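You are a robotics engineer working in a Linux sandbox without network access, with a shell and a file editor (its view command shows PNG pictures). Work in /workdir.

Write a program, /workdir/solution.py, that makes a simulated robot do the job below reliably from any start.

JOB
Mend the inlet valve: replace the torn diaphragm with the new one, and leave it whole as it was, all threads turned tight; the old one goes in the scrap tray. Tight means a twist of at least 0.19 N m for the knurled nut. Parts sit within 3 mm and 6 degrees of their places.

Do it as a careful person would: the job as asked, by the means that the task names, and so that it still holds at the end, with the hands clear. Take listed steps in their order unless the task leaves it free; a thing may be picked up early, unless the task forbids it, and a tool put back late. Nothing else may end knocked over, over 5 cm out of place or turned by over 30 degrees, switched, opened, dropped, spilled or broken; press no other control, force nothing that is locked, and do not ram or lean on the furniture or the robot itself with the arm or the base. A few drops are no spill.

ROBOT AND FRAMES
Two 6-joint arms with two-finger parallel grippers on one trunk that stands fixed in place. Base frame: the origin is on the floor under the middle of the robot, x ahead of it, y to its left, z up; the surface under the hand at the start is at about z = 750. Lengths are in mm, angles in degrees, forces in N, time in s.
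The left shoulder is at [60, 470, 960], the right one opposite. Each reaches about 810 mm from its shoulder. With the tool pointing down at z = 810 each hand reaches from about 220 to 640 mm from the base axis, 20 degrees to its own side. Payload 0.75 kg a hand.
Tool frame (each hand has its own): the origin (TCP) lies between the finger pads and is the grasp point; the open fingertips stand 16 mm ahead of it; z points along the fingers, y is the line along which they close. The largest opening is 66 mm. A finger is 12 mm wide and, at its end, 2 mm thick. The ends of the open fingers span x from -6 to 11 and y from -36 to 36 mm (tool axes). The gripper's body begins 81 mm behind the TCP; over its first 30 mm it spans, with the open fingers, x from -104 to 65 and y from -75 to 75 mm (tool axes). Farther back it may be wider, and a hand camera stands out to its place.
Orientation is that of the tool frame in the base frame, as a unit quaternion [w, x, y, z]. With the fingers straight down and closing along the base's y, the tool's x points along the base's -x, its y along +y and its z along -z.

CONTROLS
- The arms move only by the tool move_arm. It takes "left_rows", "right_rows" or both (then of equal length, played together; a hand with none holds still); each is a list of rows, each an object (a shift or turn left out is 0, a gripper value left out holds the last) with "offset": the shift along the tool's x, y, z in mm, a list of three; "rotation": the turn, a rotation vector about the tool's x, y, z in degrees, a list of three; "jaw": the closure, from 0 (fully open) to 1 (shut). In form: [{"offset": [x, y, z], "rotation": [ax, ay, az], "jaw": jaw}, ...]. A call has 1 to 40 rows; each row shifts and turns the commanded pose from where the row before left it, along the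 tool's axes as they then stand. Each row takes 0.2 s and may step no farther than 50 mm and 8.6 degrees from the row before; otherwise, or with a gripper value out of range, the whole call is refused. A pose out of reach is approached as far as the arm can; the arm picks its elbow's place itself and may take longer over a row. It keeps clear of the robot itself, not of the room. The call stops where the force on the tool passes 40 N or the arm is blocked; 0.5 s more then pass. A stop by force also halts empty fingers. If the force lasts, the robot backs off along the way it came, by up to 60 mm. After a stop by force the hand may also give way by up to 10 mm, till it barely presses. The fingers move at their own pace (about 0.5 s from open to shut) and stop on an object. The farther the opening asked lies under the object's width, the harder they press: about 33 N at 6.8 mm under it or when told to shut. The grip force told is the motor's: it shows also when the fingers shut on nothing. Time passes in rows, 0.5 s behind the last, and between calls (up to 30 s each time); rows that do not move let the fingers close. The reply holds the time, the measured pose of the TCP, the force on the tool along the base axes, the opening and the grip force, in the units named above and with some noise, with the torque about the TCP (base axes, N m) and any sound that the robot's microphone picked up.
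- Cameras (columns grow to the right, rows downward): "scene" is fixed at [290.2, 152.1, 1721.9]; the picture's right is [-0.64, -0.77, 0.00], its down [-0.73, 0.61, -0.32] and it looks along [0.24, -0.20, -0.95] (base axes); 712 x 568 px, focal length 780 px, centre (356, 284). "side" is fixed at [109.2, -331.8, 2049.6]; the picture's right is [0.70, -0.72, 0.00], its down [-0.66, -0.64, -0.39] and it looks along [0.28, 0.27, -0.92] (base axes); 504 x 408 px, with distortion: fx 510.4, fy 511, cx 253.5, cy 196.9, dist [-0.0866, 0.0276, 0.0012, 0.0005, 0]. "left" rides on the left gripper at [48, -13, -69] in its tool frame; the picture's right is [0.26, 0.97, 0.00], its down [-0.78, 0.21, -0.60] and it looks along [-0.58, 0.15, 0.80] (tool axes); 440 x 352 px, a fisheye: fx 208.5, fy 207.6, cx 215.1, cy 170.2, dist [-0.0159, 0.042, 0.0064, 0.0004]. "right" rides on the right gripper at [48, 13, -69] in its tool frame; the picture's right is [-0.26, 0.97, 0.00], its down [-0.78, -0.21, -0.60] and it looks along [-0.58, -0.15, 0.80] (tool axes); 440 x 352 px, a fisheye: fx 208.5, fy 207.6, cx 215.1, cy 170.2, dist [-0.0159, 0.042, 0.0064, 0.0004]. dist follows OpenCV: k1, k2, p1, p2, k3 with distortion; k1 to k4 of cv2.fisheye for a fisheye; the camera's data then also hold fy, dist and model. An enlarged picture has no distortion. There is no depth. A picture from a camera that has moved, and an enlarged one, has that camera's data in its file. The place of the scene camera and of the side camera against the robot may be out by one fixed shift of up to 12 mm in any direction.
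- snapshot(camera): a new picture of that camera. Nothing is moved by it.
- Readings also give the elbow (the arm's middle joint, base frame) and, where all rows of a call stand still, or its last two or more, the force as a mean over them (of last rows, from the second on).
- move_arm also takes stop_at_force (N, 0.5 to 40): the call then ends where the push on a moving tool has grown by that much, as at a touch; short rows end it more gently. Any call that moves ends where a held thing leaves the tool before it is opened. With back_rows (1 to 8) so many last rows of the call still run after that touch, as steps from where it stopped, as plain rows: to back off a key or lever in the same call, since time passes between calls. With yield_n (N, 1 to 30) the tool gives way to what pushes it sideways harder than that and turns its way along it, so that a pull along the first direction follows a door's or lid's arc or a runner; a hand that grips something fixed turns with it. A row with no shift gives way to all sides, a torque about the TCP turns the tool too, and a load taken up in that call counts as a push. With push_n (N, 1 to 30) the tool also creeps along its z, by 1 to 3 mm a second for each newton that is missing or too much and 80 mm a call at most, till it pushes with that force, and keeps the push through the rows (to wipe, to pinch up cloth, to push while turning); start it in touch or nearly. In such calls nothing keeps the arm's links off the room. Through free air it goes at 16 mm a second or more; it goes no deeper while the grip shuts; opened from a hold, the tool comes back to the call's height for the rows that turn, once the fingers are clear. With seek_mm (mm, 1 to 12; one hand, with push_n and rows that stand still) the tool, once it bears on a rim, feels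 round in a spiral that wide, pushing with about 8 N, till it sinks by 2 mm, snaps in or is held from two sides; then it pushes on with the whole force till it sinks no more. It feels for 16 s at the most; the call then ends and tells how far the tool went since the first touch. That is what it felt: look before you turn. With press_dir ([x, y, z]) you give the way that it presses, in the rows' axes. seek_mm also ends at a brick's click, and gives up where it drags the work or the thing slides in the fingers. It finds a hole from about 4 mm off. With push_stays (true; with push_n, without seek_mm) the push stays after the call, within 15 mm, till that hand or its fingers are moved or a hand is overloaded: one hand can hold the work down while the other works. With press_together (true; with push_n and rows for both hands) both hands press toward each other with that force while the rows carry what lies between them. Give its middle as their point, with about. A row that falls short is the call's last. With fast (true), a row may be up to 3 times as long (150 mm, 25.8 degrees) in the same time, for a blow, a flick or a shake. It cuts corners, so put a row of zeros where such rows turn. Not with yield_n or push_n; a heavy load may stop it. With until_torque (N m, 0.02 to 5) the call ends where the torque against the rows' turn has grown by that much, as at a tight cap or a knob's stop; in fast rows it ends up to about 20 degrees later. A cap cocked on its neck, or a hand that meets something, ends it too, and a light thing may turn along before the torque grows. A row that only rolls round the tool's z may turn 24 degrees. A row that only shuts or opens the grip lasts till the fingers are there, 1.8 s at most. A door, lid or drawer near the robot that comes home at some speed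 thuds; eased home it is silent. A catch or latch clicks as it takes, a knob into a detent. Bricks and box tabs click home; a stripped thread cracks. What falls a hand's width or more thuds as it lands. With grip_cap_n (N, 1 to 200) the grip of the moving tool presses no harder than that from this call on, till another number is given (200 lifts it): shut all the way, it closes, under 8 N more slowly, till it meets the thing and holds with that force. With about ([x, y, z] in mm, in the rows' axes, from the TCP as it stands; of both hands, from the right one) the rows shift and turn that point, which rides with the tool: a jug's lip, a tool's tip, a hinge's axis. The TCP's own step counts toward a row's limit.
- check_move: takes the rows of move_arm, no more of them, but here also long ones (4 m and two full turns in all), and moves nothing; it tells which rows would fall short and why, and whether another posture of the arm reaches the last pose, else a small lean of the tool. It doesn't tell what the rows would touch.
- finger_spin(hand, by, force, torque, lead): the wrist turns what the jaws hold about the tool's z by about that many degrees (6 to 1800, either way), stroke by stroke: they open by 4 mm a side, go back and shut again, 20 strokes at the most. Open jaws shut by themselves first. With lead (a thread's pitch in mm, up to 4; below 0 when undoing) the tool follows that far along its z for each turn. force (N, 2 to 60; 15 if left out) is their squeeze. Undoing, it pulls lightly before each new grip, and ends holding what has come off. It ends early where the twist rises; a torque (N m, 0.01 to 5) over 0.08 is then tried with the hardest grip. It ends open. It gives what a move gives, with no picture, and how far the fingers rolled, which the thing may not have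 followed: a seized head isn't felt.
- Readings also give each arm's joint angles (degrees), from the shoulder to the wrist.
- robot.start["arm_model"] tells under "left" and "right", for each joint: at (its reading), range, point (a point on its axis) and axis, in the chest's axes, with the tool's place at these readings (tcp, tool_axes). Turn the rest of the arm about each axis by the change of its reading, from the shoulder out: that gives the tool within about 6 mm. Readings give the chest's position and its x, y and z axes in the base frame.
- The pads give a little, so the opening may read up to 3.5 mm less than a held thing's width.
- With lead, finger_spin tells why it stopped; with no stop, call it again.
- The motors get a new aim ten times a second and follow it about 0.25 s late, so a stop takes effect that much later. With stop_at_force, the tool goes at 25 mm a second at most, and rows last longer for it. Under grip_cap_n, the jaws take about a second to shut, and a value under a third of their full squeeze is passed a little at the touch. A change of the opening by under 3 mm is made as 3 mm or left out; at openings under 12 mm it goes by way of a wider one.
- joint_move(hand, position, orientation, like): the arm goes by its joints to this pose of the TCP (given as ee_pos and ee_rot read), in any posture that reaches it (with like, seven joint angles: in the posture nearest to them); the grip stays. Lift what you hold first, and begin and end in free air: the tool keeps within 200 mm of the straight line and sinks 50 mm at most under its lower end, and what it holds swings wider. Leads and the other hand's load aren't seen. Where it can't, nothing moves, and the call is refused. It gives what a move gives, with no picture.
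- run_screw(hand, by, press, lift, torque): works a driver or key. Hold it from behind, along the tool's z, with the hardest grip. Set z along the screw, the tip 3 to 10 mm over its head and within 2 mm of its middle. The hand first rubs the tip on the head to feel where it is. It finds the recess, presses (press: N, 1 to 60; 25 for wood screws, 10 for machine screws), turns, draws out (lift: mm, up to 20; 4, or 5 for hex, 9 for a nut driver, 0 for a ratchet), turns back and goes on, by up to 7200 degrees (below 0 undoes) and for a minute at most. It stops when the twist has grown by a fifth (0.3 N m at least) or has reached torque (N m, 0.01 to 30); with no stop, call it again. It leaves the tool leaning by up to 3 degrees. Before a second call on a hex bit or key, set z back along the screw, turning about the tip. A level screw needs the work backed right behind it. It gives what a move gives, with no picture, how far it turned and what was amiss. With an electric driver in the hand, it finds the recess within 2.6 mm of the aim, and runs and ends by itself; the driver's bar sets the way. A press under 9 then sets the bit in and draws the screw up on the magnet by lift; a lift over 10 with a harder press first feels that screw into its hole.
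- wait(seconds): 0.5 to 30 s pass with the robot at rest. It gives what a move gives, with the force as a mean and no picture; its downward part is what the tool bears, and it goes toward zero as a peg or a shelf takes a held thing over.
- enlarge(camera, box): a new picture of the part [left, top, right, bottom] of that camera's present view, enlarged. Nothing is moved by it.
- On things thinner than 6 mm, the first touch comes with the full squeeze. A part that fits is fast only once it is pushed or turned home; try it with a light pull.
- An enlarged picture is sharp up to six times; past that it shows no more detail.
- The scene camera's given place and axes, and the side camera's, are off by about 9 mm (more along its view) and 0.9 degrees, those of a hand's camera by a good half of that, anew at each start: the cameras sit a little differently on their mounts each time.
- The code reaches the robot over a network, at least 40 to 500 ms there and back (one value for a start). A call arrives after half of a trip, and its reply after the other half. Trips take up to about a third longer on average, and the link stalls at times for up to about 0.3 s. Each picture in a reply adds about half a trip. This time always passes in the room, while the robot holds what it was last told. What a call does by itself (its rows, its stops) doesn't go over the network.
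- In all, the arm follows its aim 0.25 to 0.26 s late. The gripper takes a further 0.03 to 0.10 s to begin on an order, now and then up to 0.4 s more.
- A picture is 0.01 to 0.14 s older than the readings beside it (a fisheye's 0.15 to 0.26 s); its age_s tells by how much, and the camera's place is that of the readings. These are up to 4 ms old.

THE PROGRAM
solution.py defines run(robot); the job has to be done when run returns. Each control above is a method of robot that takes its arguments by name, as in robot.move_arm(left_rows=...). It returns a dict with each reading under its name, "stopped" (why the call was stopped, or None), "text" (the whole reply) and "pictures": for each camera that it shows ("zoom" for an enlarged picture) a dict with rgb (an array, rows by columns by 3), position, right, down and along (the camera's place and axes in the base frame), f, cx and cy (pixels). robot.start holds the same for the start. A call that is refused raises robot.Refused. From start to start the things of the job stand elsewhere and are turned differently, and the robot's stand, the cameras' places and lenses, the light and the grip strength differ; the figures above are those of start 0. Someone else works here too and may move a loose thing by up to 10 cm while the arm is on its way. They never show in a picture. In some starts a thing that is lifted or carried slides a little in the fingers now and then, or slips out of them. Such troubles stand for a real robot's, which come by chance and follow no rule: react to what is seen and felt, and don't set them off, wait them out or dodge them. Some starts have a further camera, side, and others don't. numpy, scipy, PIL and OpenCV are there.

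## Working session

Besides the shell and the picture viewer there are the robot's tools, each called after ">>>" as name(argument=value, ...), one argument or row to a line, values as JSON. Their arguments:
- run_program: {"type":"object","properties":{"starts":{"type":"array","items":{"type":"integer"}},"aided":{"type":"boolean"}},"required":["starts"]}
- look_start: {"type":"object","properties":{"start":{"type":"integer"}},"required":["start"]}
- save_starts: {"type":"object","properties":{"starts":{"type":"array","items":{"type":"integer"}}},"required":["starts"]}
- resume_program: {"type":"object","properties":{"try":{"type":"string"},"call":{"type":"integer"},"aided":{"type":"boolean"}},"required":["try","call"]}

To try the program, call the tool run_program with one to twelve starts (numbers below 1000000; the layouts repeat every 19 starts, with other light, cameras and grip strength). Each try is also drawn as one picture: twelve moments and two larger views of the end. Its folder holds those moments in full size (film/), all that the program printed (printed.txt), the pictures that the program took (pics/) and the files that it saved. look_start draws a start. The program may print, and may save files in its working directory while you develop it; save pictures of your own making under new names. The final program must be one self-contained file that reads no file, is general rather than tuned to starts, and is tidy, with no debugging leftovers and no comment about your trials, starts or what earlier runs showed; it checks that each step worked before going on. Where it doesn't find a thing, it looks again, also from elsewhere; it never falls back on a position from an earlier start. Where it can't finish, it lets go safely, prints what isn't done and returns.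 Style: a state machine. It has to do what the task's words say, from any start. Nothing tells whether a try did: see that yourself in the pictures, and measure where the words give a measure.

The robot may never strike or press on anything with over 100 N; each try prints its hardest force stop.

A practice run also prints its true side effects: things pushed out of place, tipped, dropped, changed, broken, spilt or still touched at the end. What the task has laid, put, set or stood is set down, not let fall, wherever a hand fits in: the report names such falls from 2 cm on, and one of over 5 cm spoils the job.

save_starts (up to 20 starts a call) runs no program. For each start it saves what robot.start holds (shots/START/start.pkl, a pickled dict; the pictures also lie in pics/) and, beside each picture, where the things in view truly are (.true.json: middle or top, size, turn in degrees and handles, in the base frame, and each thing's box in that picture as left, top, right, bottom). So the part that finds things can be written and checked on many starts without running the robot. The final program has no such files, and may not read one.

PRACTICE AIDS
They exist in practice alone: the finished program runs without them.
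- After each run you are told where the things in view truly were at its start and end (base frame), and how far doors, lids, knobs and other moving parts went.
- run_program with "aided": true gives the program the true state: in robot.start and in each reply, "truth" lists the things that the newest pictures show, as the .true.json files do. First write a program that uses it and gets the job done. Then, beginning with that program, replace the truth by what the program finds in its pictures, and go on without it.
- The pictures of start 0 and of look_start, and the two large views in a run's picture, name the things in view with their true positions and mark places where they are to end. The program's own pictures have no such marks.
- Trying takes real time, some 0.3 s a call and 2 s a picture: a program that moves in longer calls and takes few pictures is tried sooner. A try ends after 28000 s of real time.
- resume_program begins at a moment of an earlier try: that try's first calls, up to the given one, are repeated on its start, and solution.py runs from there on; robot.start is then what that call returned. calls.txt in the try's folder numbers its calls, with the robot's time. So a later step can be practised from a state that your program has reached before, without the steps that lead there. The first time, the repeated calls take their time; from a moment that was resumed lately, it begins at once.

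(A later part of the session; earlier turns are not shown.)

```bash
cd /workdir && cat build.sh && ls runs | tail -20
```

```text
#!/bin/bash
# build.sh 'python expr using robot' (dev) ;  build.sh  (final)
cd /workdir
if [ -z "$1" ]; then cat src/[a-z]_*.py > solution.py; else (cat src/[a-z]_*.py exp/dev.py; printf '\ndef run(robot):\n    %s\n' "$1") > solution.py; fi
python3 -m py_compile solution.py
058_start141
058_start142
058_start143
058_start144
058_start145
059_start124
060_start124
061_start143
062_start146
062_start147
062_start148
062_start149
062_start150
062_start151
062_start152
062_start153
062_start154
062_start155
062_start156
062_start157
```

```bash
cd /workdir && diff -ru old_src_058 src | head -500
```

```text
diff -ru old_src_058/a_head.py src/a_head.py
--- old_src_058/a_head.py	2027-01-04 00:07:34.162417930 +0000
+++ src/a_head.py	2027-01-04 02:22:28.918015548 +0000
@@ -6,6 +6,7 @@
 """
 import copy
 import itertools
+import time
 
 import cv2
 import numpy as np
diff -ru old_src_058/e_eyes.py src/e_eyes.py
--- old_src_058/e_eyes.py	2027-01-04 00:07:34.162488520 +0000
+++ src/e_eyes.py	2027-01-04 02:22:28.918460769 +0000
@@ -4,6 +4,7 @@
 
 TONE_SCALE = np.float32([0.45, 0.14, 0.2])
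 EDGE_WEIGHT = 3.0
+PICTURE_AGE = 0.3   # a picture is up to this many seconds older than its readings, so the arm rests as long before it
 
 
 def camera_pose(picture):
@@ -127,6 +128,7 @@
         """A fixed camera learns nothing from the pose that a picture tells."""
 
     def snapshot(self):
+        time.sleep(PICTURE_AGE)
         picture = self.robot.snapshot(camera=self.name)['pictures'][self.name]
         self.note_pose(picture)
         return Snapshot(picture, self.camera)
@@ -136,6 +138,7 @@
         pixels = camera_pixels(self.lens, apply(inv(self.camera), points))
         low = np.clip(pixels.min(0) - margin, 0, self.frame - 40)
         high = np.clip(pixels.max(0) + margin, low + 40, self.frame)
+        time.sleep(PICTURE_AGE)
         picture = self.robot.enlarge(camera=self.name, box=[int(v) for v in np.r_[low, high]])['pictures']['zoom']
         self.note_pose(picture)
         self.view = View(picture)
diff -ru old_src_058/g_arm.py src/g_arm.py
--- old_src_058/g_arm.py	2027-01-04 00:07:34.162518680 +0000
+++ src/g_arm.py	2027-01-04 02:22:28.919183640 +0000
@@ -202,7 +202,7 @@
             gap = pose_gap(self.tool, pose) / max(0.7 + 0.12 * number, 1)
             if np.hypot(*gap[:2]) < across and abs(gap[2]) < height and np.linalg.norm(gap[3:]) < 1.5 * DEG:
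                 break
-            if self.step_to(pose, 8.0):
+            if self.step_to(pose, 8.0) or self.force[2] > 24:
                 break
         return pose_gap(self.tool, pose)[:3]
 
diff -ru old_src_058/i_bench.py src/i_bench.py
--- old_src_058/i_bench.py	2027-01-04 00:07:34.162377190 +0000
+++ src/i_bench.py	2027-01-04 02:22:28.918855769 +0000
@@ -18,7 +18,7 @@
         self.holders = []                           # the hosts on which it has a seat
         self.host, self.local = None, np.eye(4)
         self.origin = None                          # its host and its pose on that before it was lifted or lost
-        self.lost = True
+        self.lost, self.losses = True, 0
         self.seated = True                          # only then does it count as a piece of its host's model
         self.radius = radius_of(solids)
         self.middle = (corners_of(solids).min(0) + corners_of(solids).max(0)) / 2
@@ -81,8 +81,11 @@
         self.tests[view] = fit
         if fit.share > 0.45 and fit.count > (12 if fit.share > 0.7 else 25):
             self.sightings[view] = ends_swapped(view, fit.pose) if solids is NUT else 0
-            self.pose = camera @ fit.pose
-            self.doubt = np.linalg.inv(fit.info / 4 + np.linalg.inv(self.doubt)) + spread(1.5, 1.5, 1.5, 2, 2, 2)
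+            tilt = to_vector(inv(self.pose) @ camera @ fit.pose)[3:]
+            clearest = fit.share >= max(self.tests[other].share for other in self.sightings)
+            if clearest or tilt @ np.linalg.solve(self.doubt[3:, 3:], tilt) < 9:   # a poorer view doesn't overrule a better one
+                self.pose = camera @ fit.pose
+                self.doubt = np.linalg.inv(fit.info / 4 + np.linalg.inv(self.doubt)) + spread(1.5, 1.5, 1.5, 2, 2, 2)
 
     def refined(self, sights):
         """This guess, or one that leans away from it and fits the views clearly better."""
@@ -216,8 +219,10 @@
             sway = 2.5 * np.sqrt(doubt[0, 0]) * eye.lens['f'] / np.linalg.norm(in_camera[:3, 3])
             eye.zoom(apply(pose, corners_of(solids)), 8 + min(sway, 30))
         others = self.scenery(eye, members)
-        if thing is self.survey and self.board is None:
-            others.append((BOARD, in_camera))
+        if thing is self.survey:
+            unsure = [part for part in self.upper if part.lost and self.seats_near(part, part.local[:3, 3])]
+            others += [(part.solids, in_camera @ part.seat) for part in unsure]   # they may still hide some of the valve
+            others += [(BOARD, in_camera)] if self.board is None else []
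         guess = in_camera if self.bearer(thing) is eye else inv(eye.camera) @ pose
         fit = fit_model(eye.view, solids, guess, doubt, others)
         for _ in range(2):
@@ -273,7 +278,7 @@
         if not part.lost and not isinstance(part.host, Arm):
             part.origin = part.host, part.local
         self.hand_over(part, None)
-        part.lost, part.seated = True, False
+        part.lost, part.losses, part.seated = True, part.losses + 1, False
 
     def seats_near(self, part, place, reach=30):
         seats = [self.frame(host) @ part.seat for host in part.holders if not self.missing(host)]
diff -ru old_src_058/j_ground.py src/j_ground.py
--- old_src_058/j_ground.py	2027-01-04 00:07:34.162540230 +0000
+++ src/j_ground.py	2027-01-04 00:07:34.175812820 +0000
@@ -107,7 +107,8 @@
         others += [(other.radius, spot[:3, 3]) for other, spot in self.spots.items() if other is not part]
         lack = 4 * np.maximum(part.radius + 10 - self.room, 0)
         cost = 0.5 * np.maximum(part.radius + 30 - self.room, 0) + 0.1 * apart(PLACES, valves[0][:3, 3])
-        cost += 0.3 * np.maximum(STAND_EDGE + 115 - PLACES[..., 0], 0)
+        weight, margin = (0.9, 165) if part is bench.yoke else (0.4, 115)   # the yoke leaves the hand no choice of turn
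+        cost += weight * np.maximum(STAND_EDGE + margin - PLACES[..., 0], 0)
         for radius, place in others:
             lack += np.maximum(own + max(radius, FINGER_ROOM) + 8 - apart(PLACES, place), 0)
         for arm in arms:
diff -ru old_src_058/k_hand.py src/k_hand.py
--- old_src_058/k_hand.py	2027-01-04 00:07:34.162569521 +0000
+++ src/k_hand.py	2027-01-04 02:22:28.919028960 +0000
@@ -11,6 +11,7 @@
 SURVEY_VIEWS = [(0, 0, -45, 230), (25, 0, 0, 220), (18, 70, 60, 220), (18, -70, -70, 220),
                 (0, 0, 140, 200), (0, 0, -140, 200), (10, 0, 90, 200)]
 SEARCH_ROLLS = (0, 100, -100)
+FRESH_ROLLS = (0, 0, 35, -35)   # a part that is lost again is looked at from other sides
 ANY_TURN = np.arange(0, 360, 30) * DEG
 PINCH = 12.0   # how far ahead of the TCP the fingertips hold a part
 MOST_LEAN = 39 * DEG   # beyond this the hand's body comes down as far as the fingertips
@@ -108,7 +109,9 @@
             self.face(apply(self.survey.valve, [0, 0, 50]), 0, 0, roll, 320)
             fit = self.bench.search_valve(self.arm, self.survey.valve, 150, swing)
             if fit:
-                return self.survey.saw_valve(self.arm, fit)
+                self.survey.saw_valve(self.arm, fit)
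+            if fit or (self.bench.board is not None and self.bench.see_valve(self.arm)):
+                return
             swing = max(swing, 85)
         raise Trouble('the valve is not to be found')
 
@@ -140,7 +143,7 @@
         arm, bench = self.arm, self.bench
         guesses, sights = [], []
         for roll in SEARCH_ROLLS:
-            self.face(place, 0, 0, roll, 200)
+            self.face(place, 0, 0, roll + FRESH_ROLLS[part.losses % len(FRESH_ROLLS)], 200)
             guesses = guesses or bench.guesses(arm.snapshot(), part, place)
             if guesses:
                 alive = [guess for guess in guesses if guess.sightings or guess.merit >= 0]
@@ -173,16 +176,23 @@
 
     def look_at_load(self, part):
         """Find how a part lies in the fingers. It is taken to lie as it was gripped unless it has clearly slid."""
-        for scale in (1, 4):
-            part.local = self.gripped
-            pivot = adjoint(inv(self.bench.pose(part)) @ self.arm.tool @ shift(x=2, z=12))
-            doubt = pivot @ spread(0.8 * scale, 0.5, 0.5 * scale, 0.7, 1.5 * scale, 1.5 if part.yaws else 0.1) @ pivot.T
-            found = self.bench.see_part(self.arm, part, doubt, 0.4, new_view=scale == 1)
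-            slid = to_vector(inv(self.gripped) @ part.local)
-            if found and (scale > 1 or slid @ np.linalg.solve(doubt, slid) < 12):
-                self.gripped = self.gripped if scale == 1 else part.local
-                return
+        def fit_within(play, along):
+            pose = self.bench.pose(part)
+            pivot = adjoint(inv(pose) @ self.arm.tool @ shift(x=2, z=PINCH))
+            doubt = pivot @ spread(0.8 * play, 0.5, along, 0.7, 1.5 * play, 1.5 if part.yaws else 0.1) @ pivot.T
+            return self.bench.fit(self.arm, part, pose, doubt, new_view=play == 1), doubt
+
         part.local = self.gripped
+        near, doubt = fit_within(1, 0.5)
+        slid = to_vector(inv(self.gripped) @ near.pose)
+        stays = near.share > 0.4 and near.count > 25 and slid @ np.linalg.solve(doubt, slid) < 12
+        clearly = max(near.share + 0.25, 0.7)
+        for along, least in ((4.5, clearly), (2.0, clearly if stays else 0.4)):
+            far = fit_within(4, along)[0] if least < 1 else near
+            if far.share > least and far.count > 25:
+                self.gripped = part.local = far.pose
+                return
+        part.local = near.pose if stays else self.gripped
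 
     def holds(self, part):
         return abs(self.arm.opening - part.width) < (3.6 if part.squeeze < 20 else 2.6)
@@ -255,13 +265,15 @@
         """The cost of the best grip on a part, however it lies, and that grip. It has to lean towards a toppled part's top."""
         pose, choices, best = self.bench.pose(part), [], (np.inf, None)
         floor, level = lowest(part.solids, pose), np.arctan2(pose[2, 1], pose[2, 0])
-        yaws = np.radians(part.yaws) if part is self.bench.yoke else level + np.arange(0, 360, 15) * DEG
+        holds = [(0, level + yaw * DEG) for yaw in range(0, 360, 15)]
+        if part is self.bench.yoke:
+            holds = itertools.product((0, -20, 20, -35, 35), np.radians(part.yaws))
         fingers = finger_solids(part.width)
-        for yaw, lean in itertools.product(yaws, np.arange(-165, 166, 3) * DEG):
-            tool = pose @ self.grasp_on(part, yaw, lean)
+        for (along, yaw), lean in itertools.product(holds, np.arange(-165, 166, 3) * DEG):
+            tool = pose @ shift(along) @ self.grasp_on(part, yaw, lean)
             if lean_of(tool @ DOWN) < MOST_LEAN + 2 * DEG:
                 tool = shift(z=max(floor + 1.8 - lowest(fingers, tool), 0)) @ tool
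-                choices.append((abs(lean) + 20 * max(abs(lean) - MOST_LEAN, 0), tool))
+                choices.append(((along / 25) ** 2 + abs(lean) + 20 * max(abs(lean) - MOST_LEAN, 0), tool))
         for cost, tool in sorted(choices, key=lambda choice: choice[0]):
             if cost < best[0]:
                 cost += self.effort(tool)
@@ -382,7 +394,8 @@
             arm.dip(tool(entry - 4.5)[2, 3])
             left = arm.sink(tool(-push)) - push
             self.survey.jolt(0.5, 0.4)
-            if left < 1.8:
+            allowed = 0.7 if host is bench.new else 1.8   # the diaphragm gives way under a plunger that stands on its rim
+            if left < allowed and apart(arm.tool[:3, 3], tool(0)[:3, 3]) < 3.0:
                 if part.yaws:
                     arm.settle(tool(0.8), 0.6, 1.4, 3)
                 return
diff -ru old_src_058/l_job.py src/l_job.py
--- old_src_058/l_job.py	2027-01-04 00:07:34.162553360 +0000
+++ src/l_job.py	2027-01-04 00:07:34.176027271 +0000
@@ -80,7 +80,7 @@
         self.bring(self.bench.new, self.worker, self.station)
         self.reach_valve()
         bench = self.bench
-        for part in [bench.old, bench.bonnet, bench.yoke, bench.coil] + bench.nuts:
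+        for part in [bench.old, bench.yoke, bench.bonnet, bench.coil] + bench.nuts:
             self.spot_for(part, part is bench.old and self.worker.arm.name == 'right')
         return 'take_off_nuts'
 
```

```bash
cd /workdir && ./build.sh "drive(begin(robot))" && time python3 -W ignore exp/mock.py 3 2>&1 | tail -15; ls runs/062_start157/*.pkl
```

```text
The valve is mended, its nuts took 0.35 and 0.35 N m, and the torn diaphragm lies in the scrap tray. @744
mock 3 t 1102 calls 744
runs/062_start157/exams.pkl
runs/062_start157/log.pkl
runs/062_start157/overview630.pkl
runs/062_start157/overview671.pkl
runs/062_start157/overview697.pkl
runs/062_start157/overview741.pkl
runs/062_start157/overview767.pkl
runs/062_start157/overview811.pkl
runs/062_start157/overview855.pkl
runs/062_start157/overview89.pkl
runs/062_start157/s0000_find_valve.pkl
runs/062_start157/s0007_look_round.pkl
runs/062_start157/s0069_plan.pkl
runs/062_start157/s0113_bring_near.pkl
runs/062_start157/s0138_take_off_nuts.pkl
runs/062_start157/s0323_strip.pkl
runs/062_start157/s0396_check_spring.pkl
runs/062_start157/s0401_move_plunger.pkl
runs/062_start157/s0433_take_out_old.pkl
runs/062_start157/s0457_build_up.pkl
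runs/062_start157/s0613_recover.pkl
runs/062_start157/s0640_build_up.pkl
runs/062_start157/s0654_recover.pkl
runs/062_start157/s0681_build_up.pkl
runs/062_start157/s0681_recover.pkl
runs/062_start157/s0707_build_up.pkl
runs/062_start157/s0724_recover.pkl
runs/062_start157/s0751_build_up.pkl
runs/062_start157/s0751_recover.pkl
runs/062_start157/s0777_build_up.pkl
runs/062_start157/s0794_recover.pkl
runs/062_start157/s0822_build_up.pkl
runs/062_start157/s0838_recover.pkl
runs/062_start157/s0865_build_up.pkl
runs/062_start157/s0884_done.pkl
runs/062_start157/shots.pkl
real	0m53.601s
user	0m8.726s
sys	0m0.362s
```

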